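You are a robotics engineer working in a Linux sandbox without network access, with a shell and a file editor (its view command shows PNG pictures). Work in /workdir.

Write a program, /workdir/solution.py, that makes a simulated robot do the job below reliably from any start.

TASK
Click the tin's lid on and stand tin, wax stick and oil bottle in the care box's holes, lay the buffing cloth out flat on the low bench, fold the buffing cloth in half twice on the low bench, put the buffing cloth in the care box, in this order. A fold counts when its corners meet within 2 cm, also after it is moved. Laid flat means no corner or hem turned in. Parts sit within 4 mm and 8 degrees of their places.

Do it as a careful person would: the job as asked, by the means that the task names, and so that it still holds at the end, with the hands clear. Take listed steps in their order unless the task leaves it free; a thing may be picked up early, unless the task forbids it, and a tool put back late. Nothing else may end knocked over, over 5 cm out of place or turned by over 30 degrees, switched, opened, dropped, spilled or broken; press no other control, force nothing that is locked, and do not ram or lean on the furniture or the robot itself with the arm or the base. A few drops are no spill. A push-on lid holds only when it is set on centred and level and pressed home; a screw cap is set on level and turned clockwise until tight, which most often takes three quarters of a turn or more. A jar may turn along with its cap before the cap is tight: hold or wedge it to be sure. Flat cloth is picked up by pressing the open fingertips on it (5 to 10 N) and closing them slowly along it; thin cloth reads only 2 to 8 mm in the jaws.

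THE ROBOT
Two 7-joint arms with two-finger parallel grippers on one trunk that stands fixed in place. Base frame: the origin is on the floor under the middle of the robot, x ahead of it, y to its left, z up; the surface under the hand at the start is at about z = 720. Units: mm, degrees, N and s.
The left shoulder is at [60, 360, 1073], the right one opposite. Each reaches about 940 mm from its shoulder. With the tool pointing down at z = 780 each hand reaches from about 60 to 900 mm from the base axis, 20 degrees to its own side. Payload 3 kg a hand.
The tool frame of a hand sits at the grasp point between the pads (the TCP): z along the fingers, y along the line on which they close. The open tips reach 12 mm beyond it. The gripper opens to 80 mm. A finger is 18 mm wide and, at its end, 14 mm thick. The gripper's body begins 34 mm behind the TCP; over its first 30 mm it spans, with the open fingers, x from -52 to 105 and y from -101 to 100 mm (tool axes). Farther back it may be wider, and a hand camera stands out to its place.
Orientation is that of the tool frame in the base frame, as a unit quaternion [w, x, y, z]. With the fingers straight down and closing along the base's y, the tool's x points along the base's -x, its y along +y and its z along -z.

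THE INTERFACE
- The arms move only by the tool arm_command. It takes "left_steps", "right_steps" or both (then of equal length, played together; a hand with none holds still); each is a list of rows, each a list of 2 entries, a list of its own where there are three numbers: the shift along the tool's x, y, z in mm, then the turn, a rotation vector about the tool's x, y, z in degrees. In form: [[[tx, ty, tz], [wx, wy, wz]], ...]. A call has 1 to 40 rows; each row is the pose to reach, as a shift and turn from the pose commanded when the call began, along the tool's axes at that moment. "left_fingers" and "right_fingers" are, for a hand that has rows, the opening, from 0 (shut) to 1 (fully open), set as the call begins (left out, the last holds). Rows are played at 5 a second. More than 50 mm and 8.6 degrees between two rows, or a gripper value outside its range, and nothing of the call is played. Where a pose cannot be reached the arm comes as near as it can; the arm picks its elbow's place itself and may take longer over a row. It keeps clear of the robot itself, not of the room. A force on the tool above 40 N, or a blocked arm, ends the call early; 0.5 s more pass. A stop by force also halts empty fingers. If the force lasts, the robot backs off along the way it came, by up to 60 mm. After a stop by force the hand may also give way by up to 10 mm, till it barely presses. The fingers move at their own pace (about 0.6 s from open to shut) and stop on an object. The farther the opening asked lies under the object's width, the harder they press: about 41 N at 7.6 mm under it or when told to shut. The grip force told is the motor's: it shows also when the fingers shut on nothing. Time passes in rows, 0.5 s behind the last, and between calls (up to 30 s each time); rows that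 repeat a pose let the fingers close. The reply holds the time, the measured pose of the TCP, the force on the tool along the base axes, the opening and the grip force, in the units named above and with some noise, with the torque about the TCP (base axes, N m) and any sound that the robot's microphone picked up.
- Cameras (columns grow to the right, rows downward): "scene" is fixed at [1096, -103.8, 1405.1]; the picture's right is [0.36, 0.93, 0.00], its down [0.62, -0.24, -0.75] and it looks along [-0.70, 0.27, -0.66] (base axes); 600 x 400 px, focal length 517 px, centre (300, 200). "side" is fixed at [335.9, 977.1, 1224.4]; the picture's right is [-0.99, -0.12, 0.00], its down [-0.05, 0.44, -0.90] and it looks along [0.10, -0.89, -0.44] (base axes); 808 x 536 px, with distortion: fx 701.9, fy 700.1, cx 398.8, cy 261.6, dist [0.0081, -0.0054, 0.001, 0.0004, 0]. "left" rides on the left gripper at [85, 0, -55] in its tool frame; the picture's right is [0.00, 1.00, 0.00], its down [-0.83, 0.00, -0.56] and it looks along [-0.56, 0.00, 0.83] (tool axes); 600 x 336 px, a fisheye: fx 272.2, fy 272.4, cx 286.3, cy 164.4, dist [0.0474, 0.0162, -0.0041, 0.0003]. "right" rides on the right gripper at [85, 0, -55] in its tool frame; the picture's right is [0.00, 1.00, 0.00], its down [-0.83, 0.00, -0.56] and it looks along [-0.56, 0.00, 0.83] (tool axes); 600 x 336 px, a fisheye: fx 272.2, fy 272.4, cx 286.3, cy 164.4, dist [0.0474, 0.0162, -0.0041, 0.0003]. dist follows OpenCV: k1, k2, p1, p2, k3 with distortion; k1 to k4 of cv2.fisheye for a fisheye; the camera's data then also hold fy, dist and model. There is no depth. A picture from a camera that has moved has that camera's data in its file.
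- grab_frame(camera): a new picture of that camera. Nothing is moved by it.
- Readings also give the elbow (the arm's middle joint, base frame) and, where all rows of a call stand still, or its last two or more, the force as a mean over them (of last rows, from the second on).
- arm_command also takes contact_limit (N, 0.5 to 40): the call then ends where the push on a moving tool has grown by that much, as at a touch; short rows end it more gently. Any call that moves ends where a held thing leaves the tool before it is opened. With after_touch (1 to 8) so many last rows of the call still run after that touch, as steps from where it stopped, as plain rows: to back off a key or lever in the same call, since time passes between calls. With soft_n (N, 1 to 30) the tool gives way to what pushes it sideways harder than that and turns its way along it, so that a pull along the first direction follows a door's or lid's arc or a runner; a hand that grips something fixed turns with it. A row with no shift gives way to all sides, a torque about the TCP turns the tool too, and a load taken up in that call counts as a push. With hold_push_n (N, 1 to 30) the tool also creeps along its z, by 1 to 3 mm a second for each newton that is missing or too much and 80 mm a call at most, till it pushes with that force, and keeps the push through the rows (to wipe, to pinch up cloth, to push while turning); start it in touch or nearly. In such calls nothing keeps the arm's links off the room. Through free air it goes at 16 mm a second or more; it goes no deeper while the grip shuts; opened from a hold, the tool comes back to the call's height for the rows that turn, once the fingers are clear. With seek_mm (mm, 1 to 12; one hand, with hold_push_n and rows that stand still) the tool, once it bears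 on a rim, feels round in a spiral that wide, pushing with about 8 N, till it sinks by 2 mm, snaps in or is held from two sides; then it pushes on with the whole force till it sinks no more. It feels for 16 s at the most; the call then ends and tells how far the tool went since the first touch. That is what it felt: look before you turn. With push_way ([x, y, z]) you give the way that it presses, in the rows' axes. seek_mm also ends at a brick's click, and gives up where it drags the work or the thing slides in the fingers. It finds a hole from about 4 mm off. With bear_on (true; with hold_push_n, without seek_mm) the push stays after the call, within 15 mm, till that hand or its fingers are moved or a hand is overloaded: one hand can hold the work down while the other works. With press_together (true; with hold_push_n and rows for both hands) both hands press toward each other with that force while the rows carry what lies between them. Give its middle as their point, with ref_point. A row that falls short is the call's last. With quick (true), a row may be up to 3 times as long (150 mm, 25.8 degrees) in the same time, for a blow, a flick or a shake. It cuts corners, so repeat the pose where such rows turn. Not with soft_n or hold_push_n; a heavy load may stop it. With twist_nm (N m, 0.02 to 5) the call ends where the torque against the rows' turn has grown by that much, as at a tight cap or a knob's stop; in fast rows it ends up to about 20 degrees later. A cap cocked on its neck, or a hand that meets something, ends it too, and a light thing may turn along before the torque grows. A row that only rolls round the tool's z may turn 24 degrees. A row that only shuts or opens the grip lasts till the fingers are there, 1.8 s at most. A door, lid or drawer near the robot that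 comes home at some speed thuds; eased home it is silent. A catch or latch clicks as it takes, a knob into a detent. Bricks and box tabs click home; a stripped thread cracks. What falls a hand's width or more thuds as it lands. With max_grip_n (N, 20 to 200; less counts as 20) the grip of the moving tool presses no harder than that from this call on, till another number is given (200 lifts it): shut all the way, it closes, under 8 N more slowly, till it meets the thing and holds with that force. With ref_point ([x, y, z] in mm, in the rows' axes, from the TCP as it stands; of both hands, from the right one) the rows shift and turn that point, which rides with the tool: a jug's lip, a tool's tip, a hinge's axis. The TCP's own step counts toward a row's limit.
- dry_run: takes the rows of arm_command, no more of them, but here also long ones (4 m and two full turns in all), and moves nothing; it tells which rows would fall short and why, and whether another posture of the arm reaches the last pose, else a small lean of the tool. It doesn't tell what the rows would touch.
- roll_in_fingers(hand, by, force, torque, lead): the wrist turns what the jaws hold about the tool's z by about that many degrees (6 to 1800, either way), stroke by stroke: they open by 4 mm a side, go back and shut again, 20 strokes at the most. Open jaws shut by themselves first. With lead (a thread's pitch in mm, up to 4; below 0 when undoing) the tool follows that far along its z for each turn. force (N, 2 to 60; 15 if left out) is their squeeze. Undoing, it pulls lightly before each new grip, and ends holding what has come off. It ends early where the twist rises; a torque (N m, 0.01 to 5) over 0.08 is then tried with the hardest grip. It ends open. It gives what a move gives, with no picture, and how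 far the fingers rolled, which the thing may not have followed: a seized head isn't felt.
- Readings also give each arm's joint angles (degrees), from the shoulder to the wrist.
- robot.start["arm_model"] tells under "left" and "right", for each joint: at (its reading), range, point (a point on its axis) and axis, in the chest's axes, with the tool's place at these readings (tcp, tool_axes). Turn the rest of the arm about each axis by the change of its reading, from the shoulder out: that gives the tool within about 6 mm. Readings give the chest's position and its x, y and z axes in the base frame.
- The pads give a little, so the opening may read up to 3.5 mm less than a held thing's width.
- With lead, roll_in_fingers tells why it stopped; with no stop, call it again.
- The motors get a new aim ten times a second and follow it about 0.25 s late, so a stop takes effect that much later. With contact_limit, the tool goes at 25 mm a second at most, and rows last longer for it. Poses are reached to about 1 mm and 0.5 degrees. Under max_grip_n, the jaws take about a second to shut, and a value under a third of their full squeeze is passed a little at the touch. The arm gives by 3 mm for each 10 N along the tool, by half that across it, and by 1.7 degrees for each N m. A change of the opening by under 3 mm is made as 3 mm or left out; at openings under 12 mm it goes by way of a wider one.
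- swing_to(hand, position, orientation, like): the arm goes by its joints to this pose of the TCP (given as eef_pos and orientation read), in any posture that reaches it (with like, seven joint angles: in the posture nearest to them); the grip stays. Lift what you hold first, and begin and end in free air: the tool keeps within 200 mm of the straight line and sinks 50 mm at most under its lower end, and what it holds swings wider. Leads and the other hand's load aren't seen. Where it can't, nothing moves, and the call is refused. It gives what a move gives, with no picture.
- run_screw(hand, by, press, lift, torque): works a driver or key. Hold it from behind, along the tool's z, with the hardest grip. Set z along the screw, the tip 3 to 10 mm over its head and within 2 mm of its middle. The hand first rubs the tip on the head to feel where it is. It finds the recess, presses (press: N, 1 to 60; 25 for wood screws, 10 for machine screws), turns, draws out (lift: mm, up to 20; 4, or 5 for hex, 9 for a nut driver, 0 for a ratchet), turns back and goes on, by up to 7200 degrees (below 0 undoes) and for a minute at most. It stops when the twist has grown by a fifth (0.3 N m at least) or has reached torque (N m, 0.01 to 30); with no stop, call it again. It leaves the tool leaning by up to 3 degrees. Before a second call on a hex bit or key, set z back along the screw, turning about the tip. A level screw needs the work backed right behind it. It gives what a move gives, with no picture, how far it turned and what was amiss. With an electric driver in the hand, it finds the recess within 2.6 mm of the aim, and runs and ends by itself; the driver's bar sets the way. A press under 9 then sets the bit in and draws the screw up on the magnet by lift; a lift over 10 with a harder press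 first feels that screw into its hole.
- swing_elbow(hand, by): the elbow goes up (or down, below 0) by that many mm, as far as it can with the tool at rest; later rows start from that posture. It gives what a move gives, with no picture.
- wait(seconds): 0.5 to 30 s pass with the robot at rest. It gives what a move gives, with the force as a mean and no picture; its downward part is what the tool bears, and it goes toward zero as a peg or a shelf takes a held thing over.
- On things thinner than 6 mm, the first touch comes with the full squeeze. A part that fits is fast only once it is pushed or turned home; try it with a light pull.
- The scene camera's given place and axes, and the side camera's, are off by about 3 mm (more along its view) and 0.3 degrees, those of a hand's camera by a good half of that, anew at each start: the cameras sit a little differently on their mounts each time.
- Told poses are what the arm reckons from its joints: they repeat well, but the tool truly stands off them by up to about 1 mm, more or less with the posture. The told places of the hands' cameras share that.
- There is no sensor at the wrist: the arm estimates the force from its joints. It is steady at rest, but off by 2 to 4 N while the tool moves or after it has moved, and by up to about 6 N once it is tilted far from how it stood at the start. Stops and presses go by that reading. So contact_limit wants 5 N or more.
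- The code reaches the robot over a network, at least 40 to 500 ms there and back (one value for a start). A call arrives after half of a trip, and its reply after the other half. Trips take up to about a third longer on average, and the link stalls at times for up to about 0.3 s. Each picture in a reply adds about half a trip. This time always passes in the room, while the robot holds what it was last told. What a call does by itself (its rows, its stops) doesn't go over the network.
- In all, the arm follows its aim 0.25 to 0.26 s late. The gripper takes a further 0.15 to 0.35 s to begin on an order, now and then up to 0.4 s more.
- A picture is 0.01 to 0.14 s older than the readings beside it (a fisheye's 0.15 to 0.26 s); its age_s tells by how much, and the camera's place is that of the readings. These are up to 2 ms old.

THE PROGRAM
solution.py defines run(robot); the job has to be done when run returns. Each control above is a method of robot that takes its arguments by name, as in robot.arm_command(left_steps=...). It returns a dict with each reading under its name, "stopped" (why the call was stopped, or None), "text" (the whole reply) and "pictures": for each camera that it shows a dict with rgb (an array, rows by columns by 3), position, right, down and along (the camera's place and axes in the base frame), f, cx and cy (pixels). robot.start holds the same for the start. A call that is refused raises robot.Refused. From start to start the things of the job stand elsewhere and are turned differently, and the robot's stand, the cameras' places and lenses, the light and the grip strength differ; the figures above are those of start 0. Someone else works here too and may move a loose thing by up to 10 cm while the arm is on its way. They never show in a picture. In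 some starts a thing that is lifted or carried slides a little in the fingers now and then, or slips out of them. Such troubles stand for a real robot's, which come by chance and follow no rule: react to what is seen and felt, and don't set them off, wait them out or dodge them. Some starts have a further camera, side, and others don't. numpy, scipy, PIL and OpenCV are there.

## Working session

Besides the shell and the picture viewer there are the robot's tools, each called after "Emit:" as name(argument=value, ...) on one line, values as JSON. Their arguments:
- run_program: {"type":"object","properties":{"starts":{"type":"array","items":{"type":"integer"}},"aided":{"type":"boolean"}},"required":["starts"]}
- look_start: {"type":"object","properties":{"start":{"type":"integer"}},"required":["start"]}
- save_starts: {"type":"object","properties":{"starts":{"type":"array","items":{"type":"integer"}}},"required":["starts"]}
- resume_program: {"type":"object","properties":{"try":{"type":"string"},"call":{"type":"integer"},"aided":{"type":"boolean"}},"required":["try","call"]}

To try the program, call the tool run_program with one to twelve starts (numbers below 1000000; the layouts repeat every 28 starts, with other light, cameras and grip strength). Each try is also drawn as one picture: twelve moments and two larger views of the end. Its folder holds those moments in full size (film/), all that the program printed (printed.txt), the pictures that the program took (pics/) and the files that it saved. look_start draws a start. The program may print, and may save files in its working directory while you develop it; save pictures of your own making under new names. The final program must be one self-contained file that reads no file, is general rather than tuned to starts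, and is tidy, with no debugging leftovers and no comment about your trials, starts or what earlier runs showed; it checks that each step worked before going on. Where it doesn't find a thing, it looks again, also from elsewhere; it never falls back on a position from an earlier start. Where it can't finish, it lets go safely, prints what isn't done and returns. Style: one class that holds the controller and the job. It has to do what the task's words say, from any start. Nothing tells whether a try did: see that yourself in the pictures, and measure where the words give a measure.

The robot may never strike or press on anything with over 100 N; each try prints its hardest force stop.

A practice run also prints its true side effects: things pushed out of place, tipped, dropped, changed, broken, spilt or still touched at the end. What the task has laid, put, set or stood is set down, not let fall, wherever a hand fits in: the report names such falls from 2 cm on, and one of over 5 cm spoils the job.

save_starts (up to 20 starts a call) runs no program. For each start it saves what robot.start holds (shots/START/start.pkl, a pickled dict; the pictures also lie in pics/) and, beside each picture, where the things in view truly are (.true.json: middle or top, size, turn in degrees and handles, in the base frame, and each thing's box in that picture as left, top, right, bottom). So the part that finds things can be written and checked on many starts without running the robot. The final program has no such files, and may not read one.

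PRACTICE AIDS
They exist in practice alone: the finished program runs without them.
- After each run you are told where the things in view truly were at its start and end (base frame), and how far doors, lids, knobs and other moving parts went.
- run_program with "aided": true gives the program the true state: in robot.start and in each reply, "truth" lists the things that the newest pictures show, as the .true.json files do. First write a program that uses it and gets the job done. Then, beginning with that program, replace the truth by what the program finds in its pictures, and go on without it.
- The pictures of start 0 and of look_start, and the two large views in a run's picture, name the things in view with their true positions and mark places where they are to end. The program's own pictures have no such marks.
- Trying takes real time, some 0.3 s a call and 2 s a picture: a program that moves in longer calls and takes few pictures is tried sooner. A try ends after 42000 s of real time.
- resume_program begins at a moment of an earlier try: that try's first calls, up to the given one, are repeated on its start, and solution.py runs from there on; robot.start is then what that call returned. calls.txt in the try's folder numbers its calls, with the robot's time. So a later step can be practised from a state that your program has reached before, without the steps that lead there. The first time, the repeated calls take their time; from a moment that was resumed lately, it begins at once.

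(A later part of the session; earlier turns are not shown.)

```bash
cd /workdir && cat src/a_head.py src/c_geom.py src/c_geom2.py src/f_ctl.py
```

```text
"""Packs a wood care box: lid on the tin; tin, wax stick and oil bottle into their holes;
the buffing cloth laid flat, folded twice and put in. Units: mm, degrees, N; base frame."""
from functools import lru_cache
from types import SimpleNamespace

import cv2
import numpy as np
from scipy.optimize import minimize
from scipy.spatial.transform import Rotation

UP = np.array([0.0, 0.0, 1.0])
SHOULDER = {'left': np.array([60.0, 360.0]), 'right': np.array([60.0, -360.0])}
CAMERA_AT = np.array([85.0, 0.0, -55.0])
CAMERA_ALONG = np.array([-0.5616, 0.0, 0.8275])

# Heights of the bench, the board and the parts of the box.
BENCH, BOARD, FLOOR, INSERT, RIM = 720.0, 737.0, 743.0, 761.0, 777.0

# Holes in the box's own frame: x, y and half the width.
HOLES = {'tin': (-65.5, 116.0, 27.8), 'stick': (9.8, 116.0, 11.3), 'bottle': (72.0, 116.0, 19.4)}

# Outlines from the middle of the foot to the middle of the top: radius, height and colour up to there.
PROFILES = {
    'lid': [(27.5, 0, 'green'), (27.5, 11, 'green'), (0, 12, 'green')],
    'bottle': [(18, 0, 'glass'), (18, 18, 'glass'), (18, 53, 'grey'), (18, 65, 'glass'), (15, 72, 'glass'),
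               (9.5, 77, 'glass'), (9.5, 92, 'cap'), (0, 92, 'cap')],
    'open tin': [(26, 0, 'mirror'), (26, 3, 'grey'), (26, 22, 'green'), (26, 34, 'grey'), (24, 34, 'grey'),
                 (0, 34, 'polish')],
    'tin': [(26, 0, 'mirror'), (26, 3, 'grey'), (26, 22, 'green'), (26, 26, 'grey'), (27.5, 26, 'green'),
            (27.5, 37, 'green'), (0, 38, 'green')],
    'stick': [(10, 0, 'wax'), (10, 23, 'wax'), (10, 50, 'grey'), (10, 57, 'wax'), (7.5, 62, 'wax'), (0, 62, 'wax')],
}
TELLTALES = {'lid': ('green',), 'bottle': ('glass',), 'open tin': ('polish', 'green'), 'tin': ('green',),
             'stick': ('wax',)}

# How high over a thing's foot the grasp point goes.
GRIP_HEIGHT = {'lid': 15, 'bottle': 65, 'open tin': 26, 'tin': 41, 'stick': 54}

# Side of the square cloth, how far inside a hem the middle of a pinching finger goes, and how much a pinch gathers.
CLOTH, INSET, PLEAT = 350.0, 14.0, 40.0

# The way down for a cloth folded in four, steep so that its plies land together: height over the end, distance to it.
STEEP = np.array([(166, 165), (143, 147), (127, 108), (81, 80), (31, 35), (11, 5), (0, 0)], float)

# The way down for the open cloth, level at first so that its hem trails from the first touch.
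SWEEP = [(291, 290), (250, 190), (200, 115), (150, 62), (100, 28), (50, 8), (0, 0)]

# After so many seconds the cloth is not begun anew.
PATIENCE = 4200


def unit(v):
    return np.asarray(v, float) / np.linalg.norm(v)


def turn(axis, degrees):
    return Rotation.from_rotvec(unit(axis) * degrees, degrees=True).as_matrix()


def heading(degrees):
    return np.array([np.cos(np.radians(degrees)), np.sin(np.radians(degrees)), 0.0])


def azimuth(v):
    return np.degrees(np.arctan2(v[1], v[0]))


def wrap(degrees, period=360):
    return (degrees + period / 2) % period - period / 2


def angle_between(a, b):
    return np.degrees(Rotation.from_matrix(a.T @ b).magnitude())


def at(xy, z):
    return np.array([xy[0], xy[1], z], float)


def tool(camera_side, lean=0.0, toward=None):
    """Fingers down with the camera toward an azimuth; the tips then lean toward another (default: the same)."""
    down = np.column_stack([heading(camera_side), heading(camera_side - 90), -UP])
    return turn(heading((camera_side if toward is None else toward) - 90), lean) @ down


def project(picture, points):
    """Pixels (column, row) of points in a hand camera's fisheye picture."""
    axes = np.array([picture['right'], picture['down'], picture['along']], np.float32)
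    c = (points - picture['position']).astype(np.float32) @ axes.T
    r = np.hypot(c[..., 0], c[..., 1]) + 1e-6
    t = np.arctan2(r, c[..., 2])
    k1, k2, k3, k4 = (float(k) for k in picture['dist'])
    t2 = t * t
    s = t * (1 + t2 * (k1 + t2 * (k2 + t2 * (k3 + t2 * k4)))) / r
    return np.stack([picture['cx'] + picture['f'] * c[..., 0] * s, picture['cy'] + picture['fy'] * c[..., 1] * s], -1)


def sample(image, pixels):
    return cv2.remap(image, pixels.astype(np.float32), None, cv2.INTER_LINEAR)


def grid(low, high, z, step):
    """Points of a level plane; rows run along x and columns along y."""
    x, y = np.meshgrid(np.arange(low[0], high[0], step), np.arange(low[1], high[1], step), indexing='ij')
    return np.stack([x, y, np.full(x.shape, float(z))], -1)


def twist(hand, position, axes):
    """Splits a tool's turn into its lean (a rotation vector) and its camera's azimuth, unwound as the wrist needs."""
    normal = np.cross(-UP, axes[:, 2])
    lean = normal / max(np.linalg.norm(normal), 1e-9) * np.degrees(np.arccos(np.clip(-axes[2, 2], -1, 1)))
    side = azimuth(Rotation.from_rotvec(-lean, degrees=True).apply(axes[:, 0]))
    middle = wrist_middle(hand, position)
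    return lean, middle + wrap(side - middle)


def wrist_middle(hand, position):
    """The camera's azimuth with the last joint in the middle of its range."""
    return azimuth(position[:2] - SHOULDER[hand]) + (135 if hand == 'left' else 225)


def extension(hand, pose):
    """How far the wrist stands from the shoulder; the arm works well from about 230 to 710 mm."""
    back = pose[0] - 207 * pose[1][:, 2] - at(SHOULDER[hand], 1073)
    along = back @ pose[1][:, 2]
    return np.hypot(along, np.linalg.norm(back - along * pose[1][:, 2]) - 88)


def at_ease(hand, pose):
    return 230 < extension(hand, pose) < 712 and abs(twist(hand, *pose)[1] - wrist_middle(hand, pose[0])) < 150


def rows_needed(hand, start, end, step, pace):
    (lean0, side0), (lean1, side1) = twist(hand, *start), twist(hand, *end)
    degrees = np.linalg.norm(lean1 - lean0) + abs(side1 - side0)
    return max(1, int(np.ceil(max(np.linalg.norm(end[0] - start[0]) / step, degrees / pace))))


def between(hand, start, end, count):
    (lean0, side0), (lean1, side1) = twist(hand, *start), twist(hand, *end)
    return [(start[0] + t * (end[0] - start[0]),
             Rotation.from_rotvec(lean0 + t * (lean1 - lean0), degrees=True).as_matrix()
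             @ tool(side0 + t * (side1 - side0))) for t in np.arange(1, count + 1) / count]


def raised(pose, by):
    return pose[0] + by * UP, pose[1]


def hand_gap(pose, opening, points):
    """The least distance between some points and the hand, which is taken as a few boxes."""
    half = opening / 2
    boxes = np.array([[(-23, 0, -100), (23, 101, -34)], [(-52, 0, -84), (-22, 17, -44)],
                      [(72, 0, -85), (112, 22, -47)], [(-55, 0, -280), (55, 55, -100)],
                      [(-9, half, -12), (9, half + 14, 12)], [(-11, half, -34), (11, half + 27, -12)]])
    local = (points - pose[0]) @ pose[1]
    local[:, 1] = abs(local[:, 1])
    beyond = np.maximum(np.maximum(boxes[:, :1] - local, local - boxes[:, 1:]), 0)
    return np.linalg.norm(beyond, axis=2).min()


class CareBoxJob:
    """The controller of both arms, and the job."""

    def __init__(self, robot):
        self.robot = robot
        self.reading = robot.start
        self.aim = {hand: self.pose(hand) for hand in SHOULDER}
        self.white = {hand: bench_tint(robot.start['pictures'][hand]) for hand in SHOULDER}
        self.camera_error = {hand: np.zeros(2) for hand in SHOULDER}
        self.box = None
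        self.bench = None
        self.things = {}
        self.load = None
        self.sounds = ''
        self.lid_on = False

    # ---------------------------------------------------------------- arms and cameras

    @staticmethod
    def attempt(step, *arguments, **options):
        """Does a step if it can; tells whether it could."""
        try:
            step(*arguments, **options)
        except RuntimeError as error:
            log('ERROR (attempt)', step.__name__, error)  #D
            return False
        return True

    def pose(self, hand):
        w, x, y, z = self.reading[hand + '_orientation']
        return np.array(self.reading[hand + '_eef_pos'], float), Rotation.from_quat([x, y, z, w]).as_matrix()

    def opening(self, hand):
        return self.reading[hand + '_opening']

    def rows(self, hand, path):
        position, axes = self.aim[hand]
        return [[((p - position) @ axes).tolist(), Rotation.from_matrix(axes.T @ a).as_rotvec(degrees=True).tolist()]
                for p, a in path]

    def play(self, paths, fingers=None, **options):
        """Plays a list of poses for each hand; tells whether a touch ended it. Any other stop is an error."""
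        feeling = 'contact_limit' in options or 'hold_push_n' in options
        for first in range(0, len(next(iter(paths.values()))), 40):
            call = {hand + '_steps': self.rows(hand, path[first:first + 40]) for hand, path in paths.items()}
            call.update({hand + '_fingers': width / 80 for hand, width in (fingers or {}).items()})
            self.reading = self.robot.arm_command(**call, **options)
            self.sounds += str(self.reading.get('heard') or '')
            stopped, short = self.reading['stopped'], any('out of reach' in key for key in self.reading)
            dev_call(self, paths, first, options)  #D
            for hand, path in paths.items():
                (position, axes), (goal, goal_axes) = self.pose(hand), path[first:first + 40][-1]
                if stopped or feeling or np.linalg.norm(position - goal) > 2:
                    self.aim[hand] = position, axes
                else:
                    self.aim[hand] = goal, goal_axes
            if stopped and 'left the tool' in stopped:
                self.load = None
            elif stopped and feeling:
                return True
            if stopped or short:
                raise RuntimeError(stopped or 'an arm fell short')
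        return False

    def move(self, *legs, step=45, pace=8, rest=0, fingers=None, **options):
        """Goes straight through the legs, each of which gives a pose for one hand or both."""
        paths = {hand: [self.aim[hand]] for leg in legs for hand in leg}
        for leg in legs:
            ends = {hand: leg.get(hand, path[-1]) for hand, path in paths.items()}
            count = max(rows_needed(hand, paths[hand][-1], end, step, pace) for hand, end in ends.items())
            for hand, end in ends.items():
                paths[hand] += between(hand, paths[hand][-1], end, count)
        return self.play({hand: path[1:] + path[-1:] * rest for hand, path in paths.items()}, fingers, **options)

    def stay(self, hands, rows, width=None, **options):
        fingers = None if width is None else {hand: width for hand in hands}
        return self.play({hand: [self.aim[hand]] * rows for hand in hands}, fingers, **options)

    def settle(self, hand, pose, **options):
        """Moves to a pose in free air and takes out what the arm misses it by."""
        self.move({hand: pose}, rest=2, **options)
        if np.linalg.norm(self.pose(hand)[0] - pose[0]) > 0.4:
            self.aim[hand] = self.pose(hand)
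            self.move({hand: pose}, rest=1)

    def swing(self, hand, pose):
        """Goes through free air to a pose, and arrives with the elbow up."""
        reach = azimuth(pose[0][:2] - SHOULDER[hand])
        roll = twist(hand, *pose)[1] - 180 - reach
        sign = 1 if hand == 'right' else -1
        x, y, z, w = Rotation.from_matrix(pose[1]).as_quat().tolist()
        try:
            self.reading = self.robot.swing_to(hand=hand, position=pose[0].tolist(), orientation=[w, x, y, z],
                                               like=[float(sign * reach), 20, 0, 110, 0, 60, float(-sign * roll)])
        except self.robot.Refused as refusal:
            raise RuntimeError(str(refusal)) from refusal
        dev_call(self, {hand: [pose]}, 0, {'swing': 1})  #D
        self.aim[hand] = self.pose(hand)
        if self.reading['stopped']:
            raise RuntimeError(self.reading['stopped'])

    def can_follow(self, hand, poses):
        if not all(at_ease(hand, pose) for pose in poses):
            return False
        path = [self.aim[hand]]
        for pose in poses:
            path += between(hand, path[-1], pose, min(rows_needed(hand, path[-1], pose, 200, 40), 39 // len(poses)))
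        reply = self.robot.dry_run(**{hand + '_steps': self.rows(hand, path[1:])})
        dev_dry(self, hand, poses, reply)  #D
        return not any('fall short' in key for key in reply)

    def picture(self, hand):
        reply = self.robot.grab_frame(camera=hand)
        picture = dict(reply['pictures'][hand])
        across, down = self.camera_error[hand]
        picture['position'] = picture['position'] + across * picture['right'] + down * picture['down']
        dev_picture(self, hand, picture, reply)  #D
        load = self.load if self.load and self.load.hand == hand else None
        return prepare(picture, self.white[hand], self.pose(hand), self.opening(hand), load)

    @staticmethod
    def viewpoint(target, distance, side=180, slant=0):
        """The pose from which a hand's camera looks at a point from above, or by a slant from its own side."""
        axes = tool(side, 34 - slant)
        return target - axes @ (distance * CAMERA_ALONG + CAMERA_AT), axes

    def look(self, hand, pose):
        self.move({hand: pose}, rest=2, fingers=None if self.load else {hand: 80})
        return self.picture(hand)

    def overlook(self, target, distance, side=90, hand='left'):
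        """A picture of a point from as nearly above as the arm allows."""
        poses = [self.viewpoint(target, distance, side, slant) for slant in range(0, 60, 5)]
        picture = self.look(hand, next((pose for pose in poses if extension(hand, pose) < 680), poses[-1]))
        self.raise_elbows([hand])
        return picture

    def rise(self, hand, z):
        position, axes = self.aim[hand]
        if position[2] < z - 1:
            away = position[:2] - SHOULDER[hand]
            clear = SHOULDER[hand] + unit(away) * np.clip(np.linalg.norm(away), 400, 720)
            self.move({hand: (at(position, min(z, max(position[2], 830))), axes)}, {hand: (at(clear, z), axes)})

    def park(self, hand):
        place = at(SHOULDER[hand] + (440, 0), 1100)
        if np.linalg.norm(self.aim[hand][0] - place) > 10:
            if not self.attempt(self.rise, hand, 950) and self.aim[hand][0][2] < 880:
                self.attempt(self.move, {hand: raised(self.aim[hand], 890 - self.aim[hand][0][2])})
            self.swing(hand, (place, tool(180)))

    def unwind(self, hand):
        """Brings an arm whose elbow has wandered back into a plain posture."""
        joints = self.reading[hand + '_joint angles']
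        if max(abs(joints[2]), abs(joints[4])) > 25:
            self.rise(hand, 950)
            position, axes = self.aim[hand]
            away = SHOULDER[hand] + 540 * unit(position[:2] - SHOULDER[hand])
            self.swing(hand, (at(away, 1000), tool(150 if hand == 'left' else 260)))

    def raise_elbows(self, hands=tuple(SHOULDER)):
        """Lifts an elbow that has wandered sideways, with the tool at rest."""
        for hand in hands:
            joints = self.reading[hand + '_joint angles']
            if abs(joints[1]) > 12 and abs(joints[2]) > 30:
                try:
                    self.reading = self.robot.swing_elbow(hand=hand, by=200)
                except self.robot.Refused:
                    continue
                dev_call(self, {hand: [self.aim[hand]]}, 0, {'elbow': 1})  #D
                self.aim[hand] = self.pose(hand)
```

```bash
cd /workdir && cat src/h_cloth.py
```

```text
    # ---------------------------------------------------------------- handling the cloth

    def free_edge(self):
        """The y from which on the cloth lies well clear of the board."""
        return max(self.in_box(x, 270, 0)[1] for x in (-135, 135)) + 22

    def see_cloth(self):
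        """The outline of the cloth, from high above it."""
        self.unwind('left')
        pictures = []
        for x, y in ((70, 410), (0, 50), (230, 200), (150, 650)):
            pictures.append(self.overlook(self.bench + (x, y, 0), 470))
            try:
                middle = cloth_outline(pictures, self.bench + (130, 350, 0), 600, 3).mean(0)
                break
            except RuntimeError:
                self.park('right')
        else:
            raise RuntimeError('the cloth was not found')
        if middle[1] < self.bench[1] + 330:
            self.park('right')
        middle[2] = terrain(self.box, middle) + 2
        pictures.append(self.overlook(middle - (0, 85, 0), 470))
        return cloth_outline(pictures, middle, 420, 1, middle[2])

    def holds_cloth(self, hand, least=1):
        return least < self.opening(hand) < 25

    @staticmethod
    def reaching(hand, point, side, least=0):
        """A hand at a point with its camera to one side, leaning no more than its reach asks.
        Low down it leans only so that both fingertips stay level."""
        toward = azimuth(point[:2] - SHOULDER[hand]) + (180 if extension(hand, (point, tool(side))) < 400 else 0)
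        level = side + 180 if least else toward + wrap(side - toward, 180)
        toward = level + wrap(toward - level) * np.clip((point[2] - 765) / 60, 0, 1)
        for lean in range(least, 25 if point[2] < 765 else 80, 2):
            pose = point, tool(side, lean, toward)
            if (228 if point[2] < RIM else 255) < extension(hand, pose) < 703:
                break
        return pose

    def line(self, right, span, along=90):
        """Both hands with the cloth between them, the left one so far from the right toward an azimuth."""
        return {'right': self.reaching('right', right, along + 180, 18 if span < 200 else 0),
                'left': self.reaching('left', right + span * heading(along), along)}

    def lifted(self, hands, by):
        return {hand: raised(self.aim[hand], by) for hand in hands}

    def press_on(self, poses, width):
        """Sets the fingertips on the cloth, and presses lightly."""
        self.move({hand: raised(pose, 42) for hand, pose in poses.items()},
                  {hand: raised(pose, 2) for hand, pose in poses.items()}, step=30, fingers=dict.fromkeys(poses, width))
        self.stay(poses, 6, hold_push_n=8)

    def pinch(self, poses, width, drift=None):
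        """Presses the open fingertips on the cloth and shuts them. With a drift given they shut step by step,
        while the hands go so far for each millimetre that a finger does."""
        self.press_on(poses, width)
        for opening in () if drift is None else (*np.arange(width - 7, 11.0, -7), 0):
            self.move({hand: (at(point + drift * (width - opening) / 2, self.aim[hand][0][2]), axes)
                       for hand, (point, axes) in poses.items()},
                      rest=1, fingers=dict.fromkeys(poses, float(opening)), hold_push_n=8)
        if self.stay(poses, 2, 0, hold_push_n=8):
            self.stay(poses, 2, 0, hold_push_n=8)
        self.move(self.lifted(poses, 18), step=9, fingers=dict.fromkeys(poses, 0))
        log('    pinched', width, [self.opening(hand) for hand in poses])  #D

    def let_go(self, hands, width, press=False):
        """Opens the fingers and lifts them off. If they press meanwhile, they spread the pleat that they held."""
        if press:
            self.stay(hands, 4, hold_push_n=6)
        try:
            self.stay(hands, 2, width)
        except RuntimeError:
            self.move(self.lifted(hands, 8))
            self.stay(hands, 2, width)
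        self.move(self.lifted(hands, 70), step=20)

    def hem_pose(self, hand, hem, along, inset, z, layers=1):
        """A hand's pose so far along a hem and inside it. The hem is given by the way into the cloth across it,
        the way along it, and one end or both: from that end, or from the middle."""
        inward, onward, ends = hem
        point = np.mean(ends, 0) + along * onward + inset * inward
        point[1] = max(point[1], self.free_edge() - 8)
        return self.reaching(hand, at(point, z), azimuth(-inward), 18 if layers > 1 and hand == 'right' else 0)

    def look_at_hems(self, hems, layers=1):
        """Hovers over the hems, and corrects their ends."""
        self.move({hand: raised(self.hem_pose(hand, hem, 25 * (len(hem[2]) == 1), INSET + 6, BENCH, layers), 108)
                   for hand, hem in hems.items()}, rest=2, fingers=dict.fromkeys(hems, 60))
        self.raise_elbows()
        for hand, (inward, onward, ends) in hems.items():
            picture = self.picture(hand)
            for k, end in enumerate(ends):
                ends[k] = corner(cloth_outline([picture], end, 75, 1), azimuth((2 * k - 1) * onward - inward)).point
                if np.linalg.norm(ends[k] - end) > 45:
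                    raise RuntimeError('the cloth is no longer in its place')

    def take_hems(self, hems, along=PLEAT / 2 + 8, width=PLEAT, layers=1, drift=None):
        """Pinches hems, closing along them. Several plies are taken at the very edge, so that they cannot fan out;
        the jaws' opening tells whether more than one of the open plies on the left has been caught."""
        insets = dict.fromkeys(hems, INSET) if layers == 1 else {'left': 17, 'right': 9}
        for deeper in (0, 4, 8):
            self.look_at_hems(hems, layers)
            self.pinch({hand: self.hem_pose(hand, hem, along, insets[hand] + deeper, BENCH + 12 + 2 * layers, layers)
                        for hand, hem in hems.items()}, width, drift)
            for hand in hems if layers > 1 else ():  #D
                self.picture(hand)  #D
                log('    grip', dev_rel())  #D
            hems = {hand: hem for hand, hem in hems.items()
                    if not self.holds_cloth(hand, 3.2 if layers == 2 and hand == 'left' else 1)}
            if not hems:
                return
            self.let_go(hems, width)
        raise RuntimeError('the cloth cannot be pinched')

    @staticmethod
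    def side_hems(corners):
        across = unit(corners[1] - corners[0] + (corners[2] - corners[3] if len(corners) > 2 else 0))
        onward = np.cross(across, UP)
        return {'right': (across, onward, list(corners[::3])), 'left': (-across, onward, list(corners[1:3]))}

    def take_sides(self, corners, *how):
        """Both hands pinch the cloth's sides: next to the near corners, or in the middle if all four are given.
        Tells how far apart they hold it, and toward which azimuth."""
        self.take_hems(self.side_hems(corners), *how)
        tips = {hand: position + 6 * axes[:, 2] for hand, (position, axes) in self.aim.items()}
        return np.linalg.norm(tips['left'] - tips['right']), azimuth(tips['left'] - tips['right'])

    def lay(self, end, way, path, span, along=90, first=()):
        """Lets the hanging cloth down so that it trails flat behind the hands, which go toward an azimuth
        till the right one is at the given end."""
        legs = []
        for above, before in path:
            point = end + above * UP - before * heading(way)
            inward = heading(way) * np.sign((SHOULDER['right'] - point[:2]) @ heading(way)[:2])
            reach = np.interp(point[2], (760, 850, 950), (835, 885, 912))
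            back = next((d for d in range(0, 400, 3)
                         if np.linalg.norm((point + d * inward)[:2] - SHOULDER['right']) < reach), 0)
            legs.append(self.line(point + back * inward, span, along))
        self.raise_elbows(['left'])
        self.move(*first, legs[0], step=35, rest=2)
        if not all(self.holds_cloth(hand) for hand in SHOULDER):
            raise RuntimeError('the cloth has slipped out')
        self.raise_elbows()
        self.move(*legs[1:], step=25)

    def farthest(self, reach):
        """The right hand's greatest x along the free edge."""
        return SHOULDER['right'][0] + np.sqrt(max(reach ** 2 - (self.free_edge() + INSET - SHOULDER['right'][1]) ** 2, 0))

    def withdraw_right(self):
        position, axes = self.aim['right']
        apart = self.reaching('right', at(position - (0, 40, 0), max(position[2], 900)), azimuth(axes[:, 0]))
        away = at((430, min(self.bench[1] - 20, position[1])), 1020)
        left, turned = self.aim['left']
        aside = max(300 - np.linalg.norm((left - position)[:2]), 0) * unit(at(left - position, 0))
        lifted = {'right': self.reaching('right', at(position, max(position[2], 890)), azimuth(axes[:, 0])),
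                  'left': self.reaching('left', at(left + aside, max(left[2], 890)), azimuth(turned[:, 0]))}
        self.move(lifted, {'right': apart}, {'right': (away, tool(260))})
        self.unwind('right')

    def trail_cloth(self, hand):
        """Lays the cloth down trailing from one hand, so that its lowest corner comes to lie far out."""
        other = 'left' if hand == 'right' else 'right'
        position = self.aim[hand][0]
        self.move({hand: self.reaching(hand, at(position, max(position[2], 980)), azimuth(self.aim[hand][1][:, 0])),
                   other: self.aim[other]}, fingers={other: 80})
        self.raise_elbows()
        if hand == 'right':
            self.move({'left': (at(SHOULDER['left'] + (400, 330), 1150), tool(120))})
        else:
            self.withdraw_right()
        y = self.free_edge() + (40 if hand == 'right' else 170)
        near, far = self.near_end(400)[0], self.farthest(880) - 30
        self.move(*({hand: self.reaching(hand, at((x, y), z), 270 if hand == 'right' else 90)}
                    for x, z in ((far - 60, 1170), (far, 1080), (near + 60, 920), (near, BENCH + 40))), step=35)
        self.let_go([hand], 60)

    def drop_cloth(self):
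        """After a step with the cloth has failed: lays down what is held of it, and frees the hands.
        Tells whether it was laid down trailing."""
        trailed = False
        try:
            self.stay(SHOULDER, 2)
            hand = next((hand for hand in ('right', 'left') if self.holds_cloth(hand)), None)
            if hand and max(position[2] for position, _ in self.aim.values()) > RIM + 20:
                self.trail_cloth(hand)
                trailed = True
            elif min(position[2] for position, _ in self.aim.values()) < RIM + 20:
                self.let_go(list(SHOULDER), 24)
            self.withdraw_right()
        except RuntimeError as error:
            log('ERROR (drop)', error)  #D
            self.free_hands()
        return trailed

    def free_hands(self):
        """Lowers what is held, lets go and parks both arms, whatever has gone wrong."""
        for hand in SHOULDER:
            if self.holds_cloth(hand) and self.aim[hand][0][2] > RIM + 20:
                self.attempt(self.move, {hand: (at(self.aim[hand][0], RIM), self.aim[hand][1])}, contact_limit=8)
            self.attempt(self.stay, [hand], 2, 60)
        for hand in ('right', 'left') * 2:
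            self.attempt(self.park, hand)

    # ---------------------------------------------------------------- laying the cloth flat

    def hang_up(self, outline, handle):
        """The left hand takes the cloth by its edge, as near to a point as it can, and holds it up."""
        poses = []
        if outline[:, 1].min() < self.bench[1] + 200:
            self.park('right')
        for end in sorted(outline[::12], key=lambda point: np.linalg.norm((point - handle)[:2])):
            near = outline[np.linalg.norm(outline - end, axis=1) < 25]
            inward = np.cross(at(np.linalg.svd(near[:, :2] - near[:, :2].mean(0))[2][0], 0), UP)
            if cv2.pointPolygonTest(outline[:, :2].astype(np.float32), (end + 10 * inward)[:2].tolist(), False) < 0:
                inward = -inward
            point = at(end + 18 * inward, terrain(self.box, end + 18 * inward) + 15)
            x, y, _ = point - self.bench
            if x > -160 and y < 690 and 330 < np.linalg.norm(point[:2] - SHOULDER['left']) < 770:
                poses.append((point, tool(120 + wrap(azimuth(inward) - 120, 180))))
        pose = next(filter(None, (self.choose('left', None, poses[k:k + 4], 50, poses[k][0][2] - 15)
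                                  for k in range(0, len(poses), 4))), None)
        if pose is None:
            raise RuntimeError('the left hand cannot get at the cloth')
        log('    handle', handle[:2].round(), 'taken', pose[0][:2].round())  #D
        self.move({'left': (at(pose[0], 900), pose[1])})
        self.pinch({'left': pose}, PLEAT)
        if not self.holds_cloth('left'):
            raise RuntimeError('the cloth was missed')
        top = at((480, 350), 1400)
        self.move({'left': raised(self.aim['left'], 150)},
                  {'left': (top, tool(90)), 'right': self.facing(at(top, 1080), 370)}, rest=2, fingers={'right': 80})
        self.raise_elbows(['left'])

    @staticmethod
    def facing(point, distance):
        """The pose from which the right camera looks level at a point, toward the left."""
        axes = tool(275, 56, 95)
        return point - axes @ (distance * CAMERA_ALONG + CAMERA_AT), axes

    def catch_lowest_corner(self):
        """The right hand takes the lowest tip of the hanging cloth, which is a corner; tells how low it hung."""
        top, picture = self.aim['left'][0], self.picture('right')
        sight = lowest_sight(picture)
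        tip = picture['position'] + sight * np.linalg.norm((top - picture['position'])[:2]) / np.linalg.norm(sight[:2])
        lift = np.clip(985 - tip[2], -120, 60)
        tip = tip + lift * UP
        self.move({'left': raised(self.aim['left'], lift), 'right': self.facing(tip, 250)}, rest=2)
        for _ in range(3):
            pictures = [self.look('right', self.facing(tip + (x, 0, 0), 250)) for x in (0, -90, 90)]
            origins, sights = np.array([p['position'] for p in pictures]), np.array([lowest_sight(p) for p in pictures])
            tip, miss = meeting(origins, sights)
            tip[2] = (origins + sights * np.einsum('ij,ij->i', tip - origins, sights)[:, None])[:, 2].min()
            log('    tip', tip.round(), 'miss %.1f' % miss, dev_tip(tip))  #D
            if np.linalg.norm((tip - top)[:2]) > 160 or tip[2] < 900:
                break
            grip, axes = tip + 13 * UP + 3 * heading(90), tool(270, 90, 90)
            self.move({'right': (grip - 110 * heading(90), axes)}, {'right': (grip, axes)}, step=30)
            self.stay(['right'], 3, 0)
            if self.holds_cloth('right'):
                return np.linalg.norm(self.aim['left'][0] - grip)
            self.move({'right': (grip - 130 * heading(90), axes)}, fingers={'right': 80})
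        raise RuntimeError('the lowest corner of the cloth was not caught')

    def near_end(self, hang):
        """Where the right hand ends when it lays cloth toward the robot: as far out as its reach allows."""
        x = np.clip(self.farthest(912) - hang - 45, self.bench[0] - 135, 480)
        return np.array([x, self.free_edge() + INSET, BENCH + 17])

    def take_next_corner(self, length):
        """Lays the cloth down between both hands, so that a second corner points outward, and takes that."""
        span = length - 15
        along = 90 - np.degrees(np.arccos(min(375 / span, 1)))
        self.lay(self.near_end(330) + 25 * UP, 180, taut(300, 370), span, along)
        self.let_go(['left'], 80)
        held = at(self.aim['right'][0], BENCH + 2)
        middle = held + 200 * heading(along) + 200 * heading(along - 90)
        outline = cloth_outline([self.look('left', self.viewpoint(middle, 420, 90, 20))], middle, 300, 2)
        apex = corner(outline, along - 110)
        log('    apex', apex.point.round(), 'from held %.0f' % np.linalg.norm(held - apex.point), 'length %.0f' % length)  #D
        if not (190 if apex.clean else 220) < np.linalg.norm(held - apex.point) < 390:
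            raise RuntimeError('no neighbouring corner came out')
        hem = unit(held - apex.point)
        self.take_hems({'left': (hem, np.cross(hem, UP), [apex.point])})

    def lay_outward(self):
        """Stretches the held hem and lets the cloth down away from the robot, so that its free corners lie near.
        The far part is left folded back widely, because a wide flap falls open again and a narrow one does not."""
        y = self.free_edge() + INSET + 6
        span = np.clip(np.linalg.norm(self.aim['left'][0] - self.aim['right'][0]) - 15, 240, 285)
        self.move(self.lifted(SHOULDER, 50), self.line(at((460, y), 850), span), step=35)
        self.raise_elbows(['left'])
        self.move(self.line(at((460, y), BENCH + 362), span), step=35, rest=1)
        self.move({'left': (self.aim['left'][0] + (0, 340 - span, 0), self.aim['left'][1])}, step=5, contact_limit=5)
        span = self.aim['left'][0][1] - self.aim['right'][0][1] - 10
        log('    span %.0f' % span)  #D
        self.lay(np.array([np.clip(self.farthest(835), self.bench[0] + 110, 695), y, BENCH + 37]), 0, SWEEP, span)
        self.let_go(list(SHOULDER), 60)

    def lay_inward(self):
        """Lets the cloth down toward the robot, so that it lies flat but for the held hem."""
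        hang, span = CLOTH - PLEAT - 8, CLOTH - 2 * INSET + 2
        self.lay(self.near_end(hang), 180, taut(hang, hang + 45), span, first=[self.lifted(SHOULDER, 90)])
        self.let_go(list(SHOULDER), PLEAT, press=True)

    def smooth(self, corners):
        """Presses on the near corners and draws them out, which pulls the ridges out of the cloth."""
        hems = self.side_hems(corners[:2])
        self.look_at_hems(hems)
        poses = {hand: self.hem_pose(hand, hem, 14, 13, BENCH + 14) for hand, hem in hems.items()}
        point = poses['left'][0]
        if np.linalg.norm(point[:2] - SHOULDER['left']) < 490:
            poses['left'] = point + UP, tool(90, 10, azimuth(SHOULDER['left'] - point[:2]))
        self.stay(SHOULDER, 2, 0)
        self.press_on(poses, 0)
        room = min(self.aim[hand][0][0] for hand in SHOULDER) - self.bench[0] + 180
        pull = np.clip(CLOTH + 8 - sides(corners)[1::2].min(), 0, max(room, 10))
        out = (CLOTH - np.linalg.norm(hems['left'][2][0] - hems['right'][2][0])) / 2 + 4
        log('    smooth pull %.0f out %.0f' % (pull, out))  #D
        self.move({hand: (self.aim[hand][0] - pull * onward - out * inward, self.aim[hand][1])
                   for hand, (inward, onward, _) in hems.items()}, step=6, rest=1, hold_push_n=6)
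        self.move(self.lifted(SHOULDER, 15), step=15)
        self.let_go(list(SHOULDER), 30)

    def flatten(self, trailed):
        """Lays the cloth flat, and gives its corners. Each round improves on the last, or begins anew by hanging it up."""
        done = []
        while self.reading['clock'] < PATIENCE:
            outline = self.see_cloth()
            corners, stray = quad(outline)
            shortest, share = sides(corners).min(), area(outline) / CLOTH ** 2
            log('  sheet area %.2f' % share, sides(corners).round(), 'stray %.0f' % stray, done[-1:], dev_cloth())  #D
            smoothed = done[-2:].count('smooth')
            if shortest > (343 if smoothed < 2 else 337) and stray < 8:
                return corners
            DEV.enough()  #D
            right, left = corner(outline, 225), corner(outline, 135)
            near = left.point - right.point
            width = np.linalg.norm(near) * (share > 0.5 and abs(azimuth(near) - 90) < 25)
            try:
                if shortest > 290 and stray < 25 and smoothed < 2 and done[-1:] != ['out']:
                    done.append('smooth')
                    self.smooth(corners)
                elif done[-1:] == ['out'] and right.clean and left.clean and 334 < width < 364:
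                    self.take_sides([right.point, left.point])
                    done.append('in')
                    self.lay_inward()
                elif 235 < width < 375 and done.count('out') < 3 + done.count('in') // 2:
                    self.take_sides([right.point, left.point])
                    done.append('out')
                    self.lay_outward()
                else:
                    if share < 0.35 and shortest > 140 and stray < 22:
                        handle = corners[2] + 110 * unit(corners[3] - corners[2])
                    elif trailed:
                        handle = corner(outline, 0).point - (100, 0, 0)
                    elif done:
                        handle = left.point - 140 * unit(near) if left.clean else right.point + 140 * unit(near)
                    else:
                        handle = outline.mean(0)
                    done, trailed = [], False
                    self.hang_up(outline, handle)
                    self.take_next_corner(self.catch_lowest_corner())
                    self.lay_outward()
                    done = ['out']
                self.withdraw_right()
            except RuntimeError as error:
                log('ERROR', error)  #D
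                trailed = self.drop_cloth()
                done = [] if trailed else done + ['out'] * (done[-1:] == ['out'])
        raise RuntimeError('the cloth does not come to lie flat')

    # ---------------------------------------------------------------- folding the cloth and putting it in

    def tip_over(self, way):
        """Opens the fingers on the standing crease, and sweeps it over toward an azimuth."""
        self.stay(SHOULDER, 2, 24)
        self.move(*({hand: (position + far * heading(way) + high * UP, axes) for hand, (position, axes) in self.aim.items()}
                    for far, high in ((10, 10), (32, 12))), step=8)
        self.move(self.lifted(SHOULDER, 60), step=20)

    def press_crease(self, way, ground):
        """Lets go of the standing crease, strokes it over toward an azimuth and presses it flat, which evens the plies."""
        held = dict(self.aim)

        def poses(far, high):
            return {hand: (at(position + far * heading(way), ground + 12 + high), axes) for hand, (position, axes) in held.items()}
        self.stay(SHOULDER, 2, 22)
        self.move(poses(0, 48), step=15)
        self.move(poses(-26, 48), rest=1, fingers=dict.fromkeys(SHOULDER, 0))
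        self.move(poses(-26, 22), poses(4, 18), poses(13, 8), step=9)
        self.stay(SHOULDER, 4, hold_push_n=5)
        self.move(poses(13, 80), step=20)

    def leave(self, way, how, ground=BENCH):  #D
        if how == 'sweep': self.tip_over(way)  #D
        elif how == 'flat': self.press_crease(way, ground)  #D
        else: self.let_go(list(SHOULDER), 22)  #D

    def see_folded(self, middle, length, hand='left'):
        """The corners of the folded cloth, which has to be of the given length and half its own width."""
        side = 90 if hand == 'left' else 270
        picture = self.overlook(middle - 30 * heading(side), 240 + length / 2, side, hand)
        corners, stray = quad(cloth_outline([picture], middle, 320, 1, middle[2]))
        log('  == folded', length, sides(corners).round(), 'stray %.0f' % stray, dev_cloth() if length > 200 else dev_rel())  #D
        if abs(sides(corners) - (CLOTH / 2, length) * 2).max() > 28 or stray > 25:
            raise RuntimeError('the cloth is not folded evenly')
        return corners

    def see_quartered(self, middle, hand='left'):
        """The corners of the cloth folded in four; its own corners, which lie far left, have to meet."""
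        corners = self.see_folded(middle, CLOTH / 2, hand)
        picture = self.overlook(corners[2], 200, 90 if hand == 'left' else 270, hand)
        outline = cloth_outline([picture], corners[2], 70, 0.5, middle[2])
        spread = corner_spread(outline, azimuth(corners[2] - corners[0]))
        log('  == spread %.1f' % spread)  #D
        if spread > DEV.spread:
            raise RuntimeError('the corners of the cloth do not meet')
        return corners

    def fold_once(self, corners):
        """Lifts the flat cloth by its middle line, and lays it down doubled, lengthwise away from the robot."""
        span, along = CLOTH - 2 * INSET + 2, self.take_sides(corners, -1.5)[1]
        middle = (self.aim['left'][0] + self.aim['right'][0]) / 2
        first = [self.line(at(middle - span / 2 * heading(a), z), span, a)
                 for a, z in ((along, 830), (along, 935), (60, 935), (30, 935))]
        end = np.array([360, self.free_edge() + 26, BENCH + 21])
        self.lay(end, 270, taut(155, 200) if DEV.path1 == 'taut' else STEEP * (1, 1.1), span, 0, first)
        self.leave(270, DEV.leave1)
        self.withdraw_right()
        return self.see_folded(at(end + (span / 2, 68, 0), BENCH + 3), CLOTH)

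    def lay_quartered(self, span, along):
        first = [self.line(at(self.aim['right'][0], z), span, along) for z in (830, 945)]
        end = np.array([np.clip(self.farthest(890) - 175, 440, 520), self.free_edge() + INSET, BENCH + 25])
        self.lay(end, 180, STEEP * (1, 1.06), span, first=first)
        self.leave(180, DEV.leave2)
        self.withdraw_right()
        return self.see_quartered(at(end + (68, span / 2, 0), BENCH + 4))

    def fold_again(self, corners):
        """Lifts the halved cloth by its middle, and lays it down with the new crease toward the robot."""
        return self.lay_quartered(*self.take_sides(corners, 2, DEV.w2, 2, 0 * UP if DEV.slow else None))

    def take_spine(self, corners):
        drift = DEV.drift * unit(corners[2] - corners[1])
        return self.take_sides(corners[:2], DEV.w3 / 2 - 4, DEV.w3, 4, drift if DEV.drift else None)

    def put_in_box(self, corners):
        """Takes the folded cloth by its last crease, and lets it down flat into the box."""
        self.find_box()
        self.unwind('left')
        self.move({'left': self.reaching('left', at(corners[1], 950), 90), 'right': (at((430, self.bench[1] - 20), 1020), tool(260))})
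        span, along = self.take_spine(corners)
        end, yaw = self.in_box(-69, -42 - span / 2, FLOOR + 25), azimuth(self.box.axes[:, 0])
        first = [self.line(at(self.aim['right'][0] + (x, 0, 0), z), span, along) for x, z in ((40, 830), (60, 1025))]
        first.append(self.line(at(end + STEEP[0, 1] * heading(yaw), 1025), span, yaw + 90))
        self.lay(end, yaw + 180, STEEP, span, yaw + 90, first)
        self.leave(yaw + 180, DEV.leave3, FLOOR)
        self.move(self.lifted(SHOULDER, 70))
        self.move({'left': (at((500, self.bench[1] + 450), 1050), tool(110))})
        self.unwind('right')
        self.see_quartered(self.in_box(0, -39, FLOOR + 4), 'right')

    def pack_cloth(self):
        """Lays the cloth flat, folds it twice and puts it in; begins anew if one of these did not come out right."""
        trailed = False
        while True:
            try:
                corners = self.flatten(trailed)
                log('  == flat'); DEV.vary()  #D
                return self.put_in_box(DEV.practise(self.fold_again(self.fold_once(corners))))
            except RuntimeError as error:
                log('ERROR', error)  #D
                DEV.enough()  #D
                trailed = self.drop_cloth()
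                if self.reading['clock'] > PATIENCE:
                    raise
```

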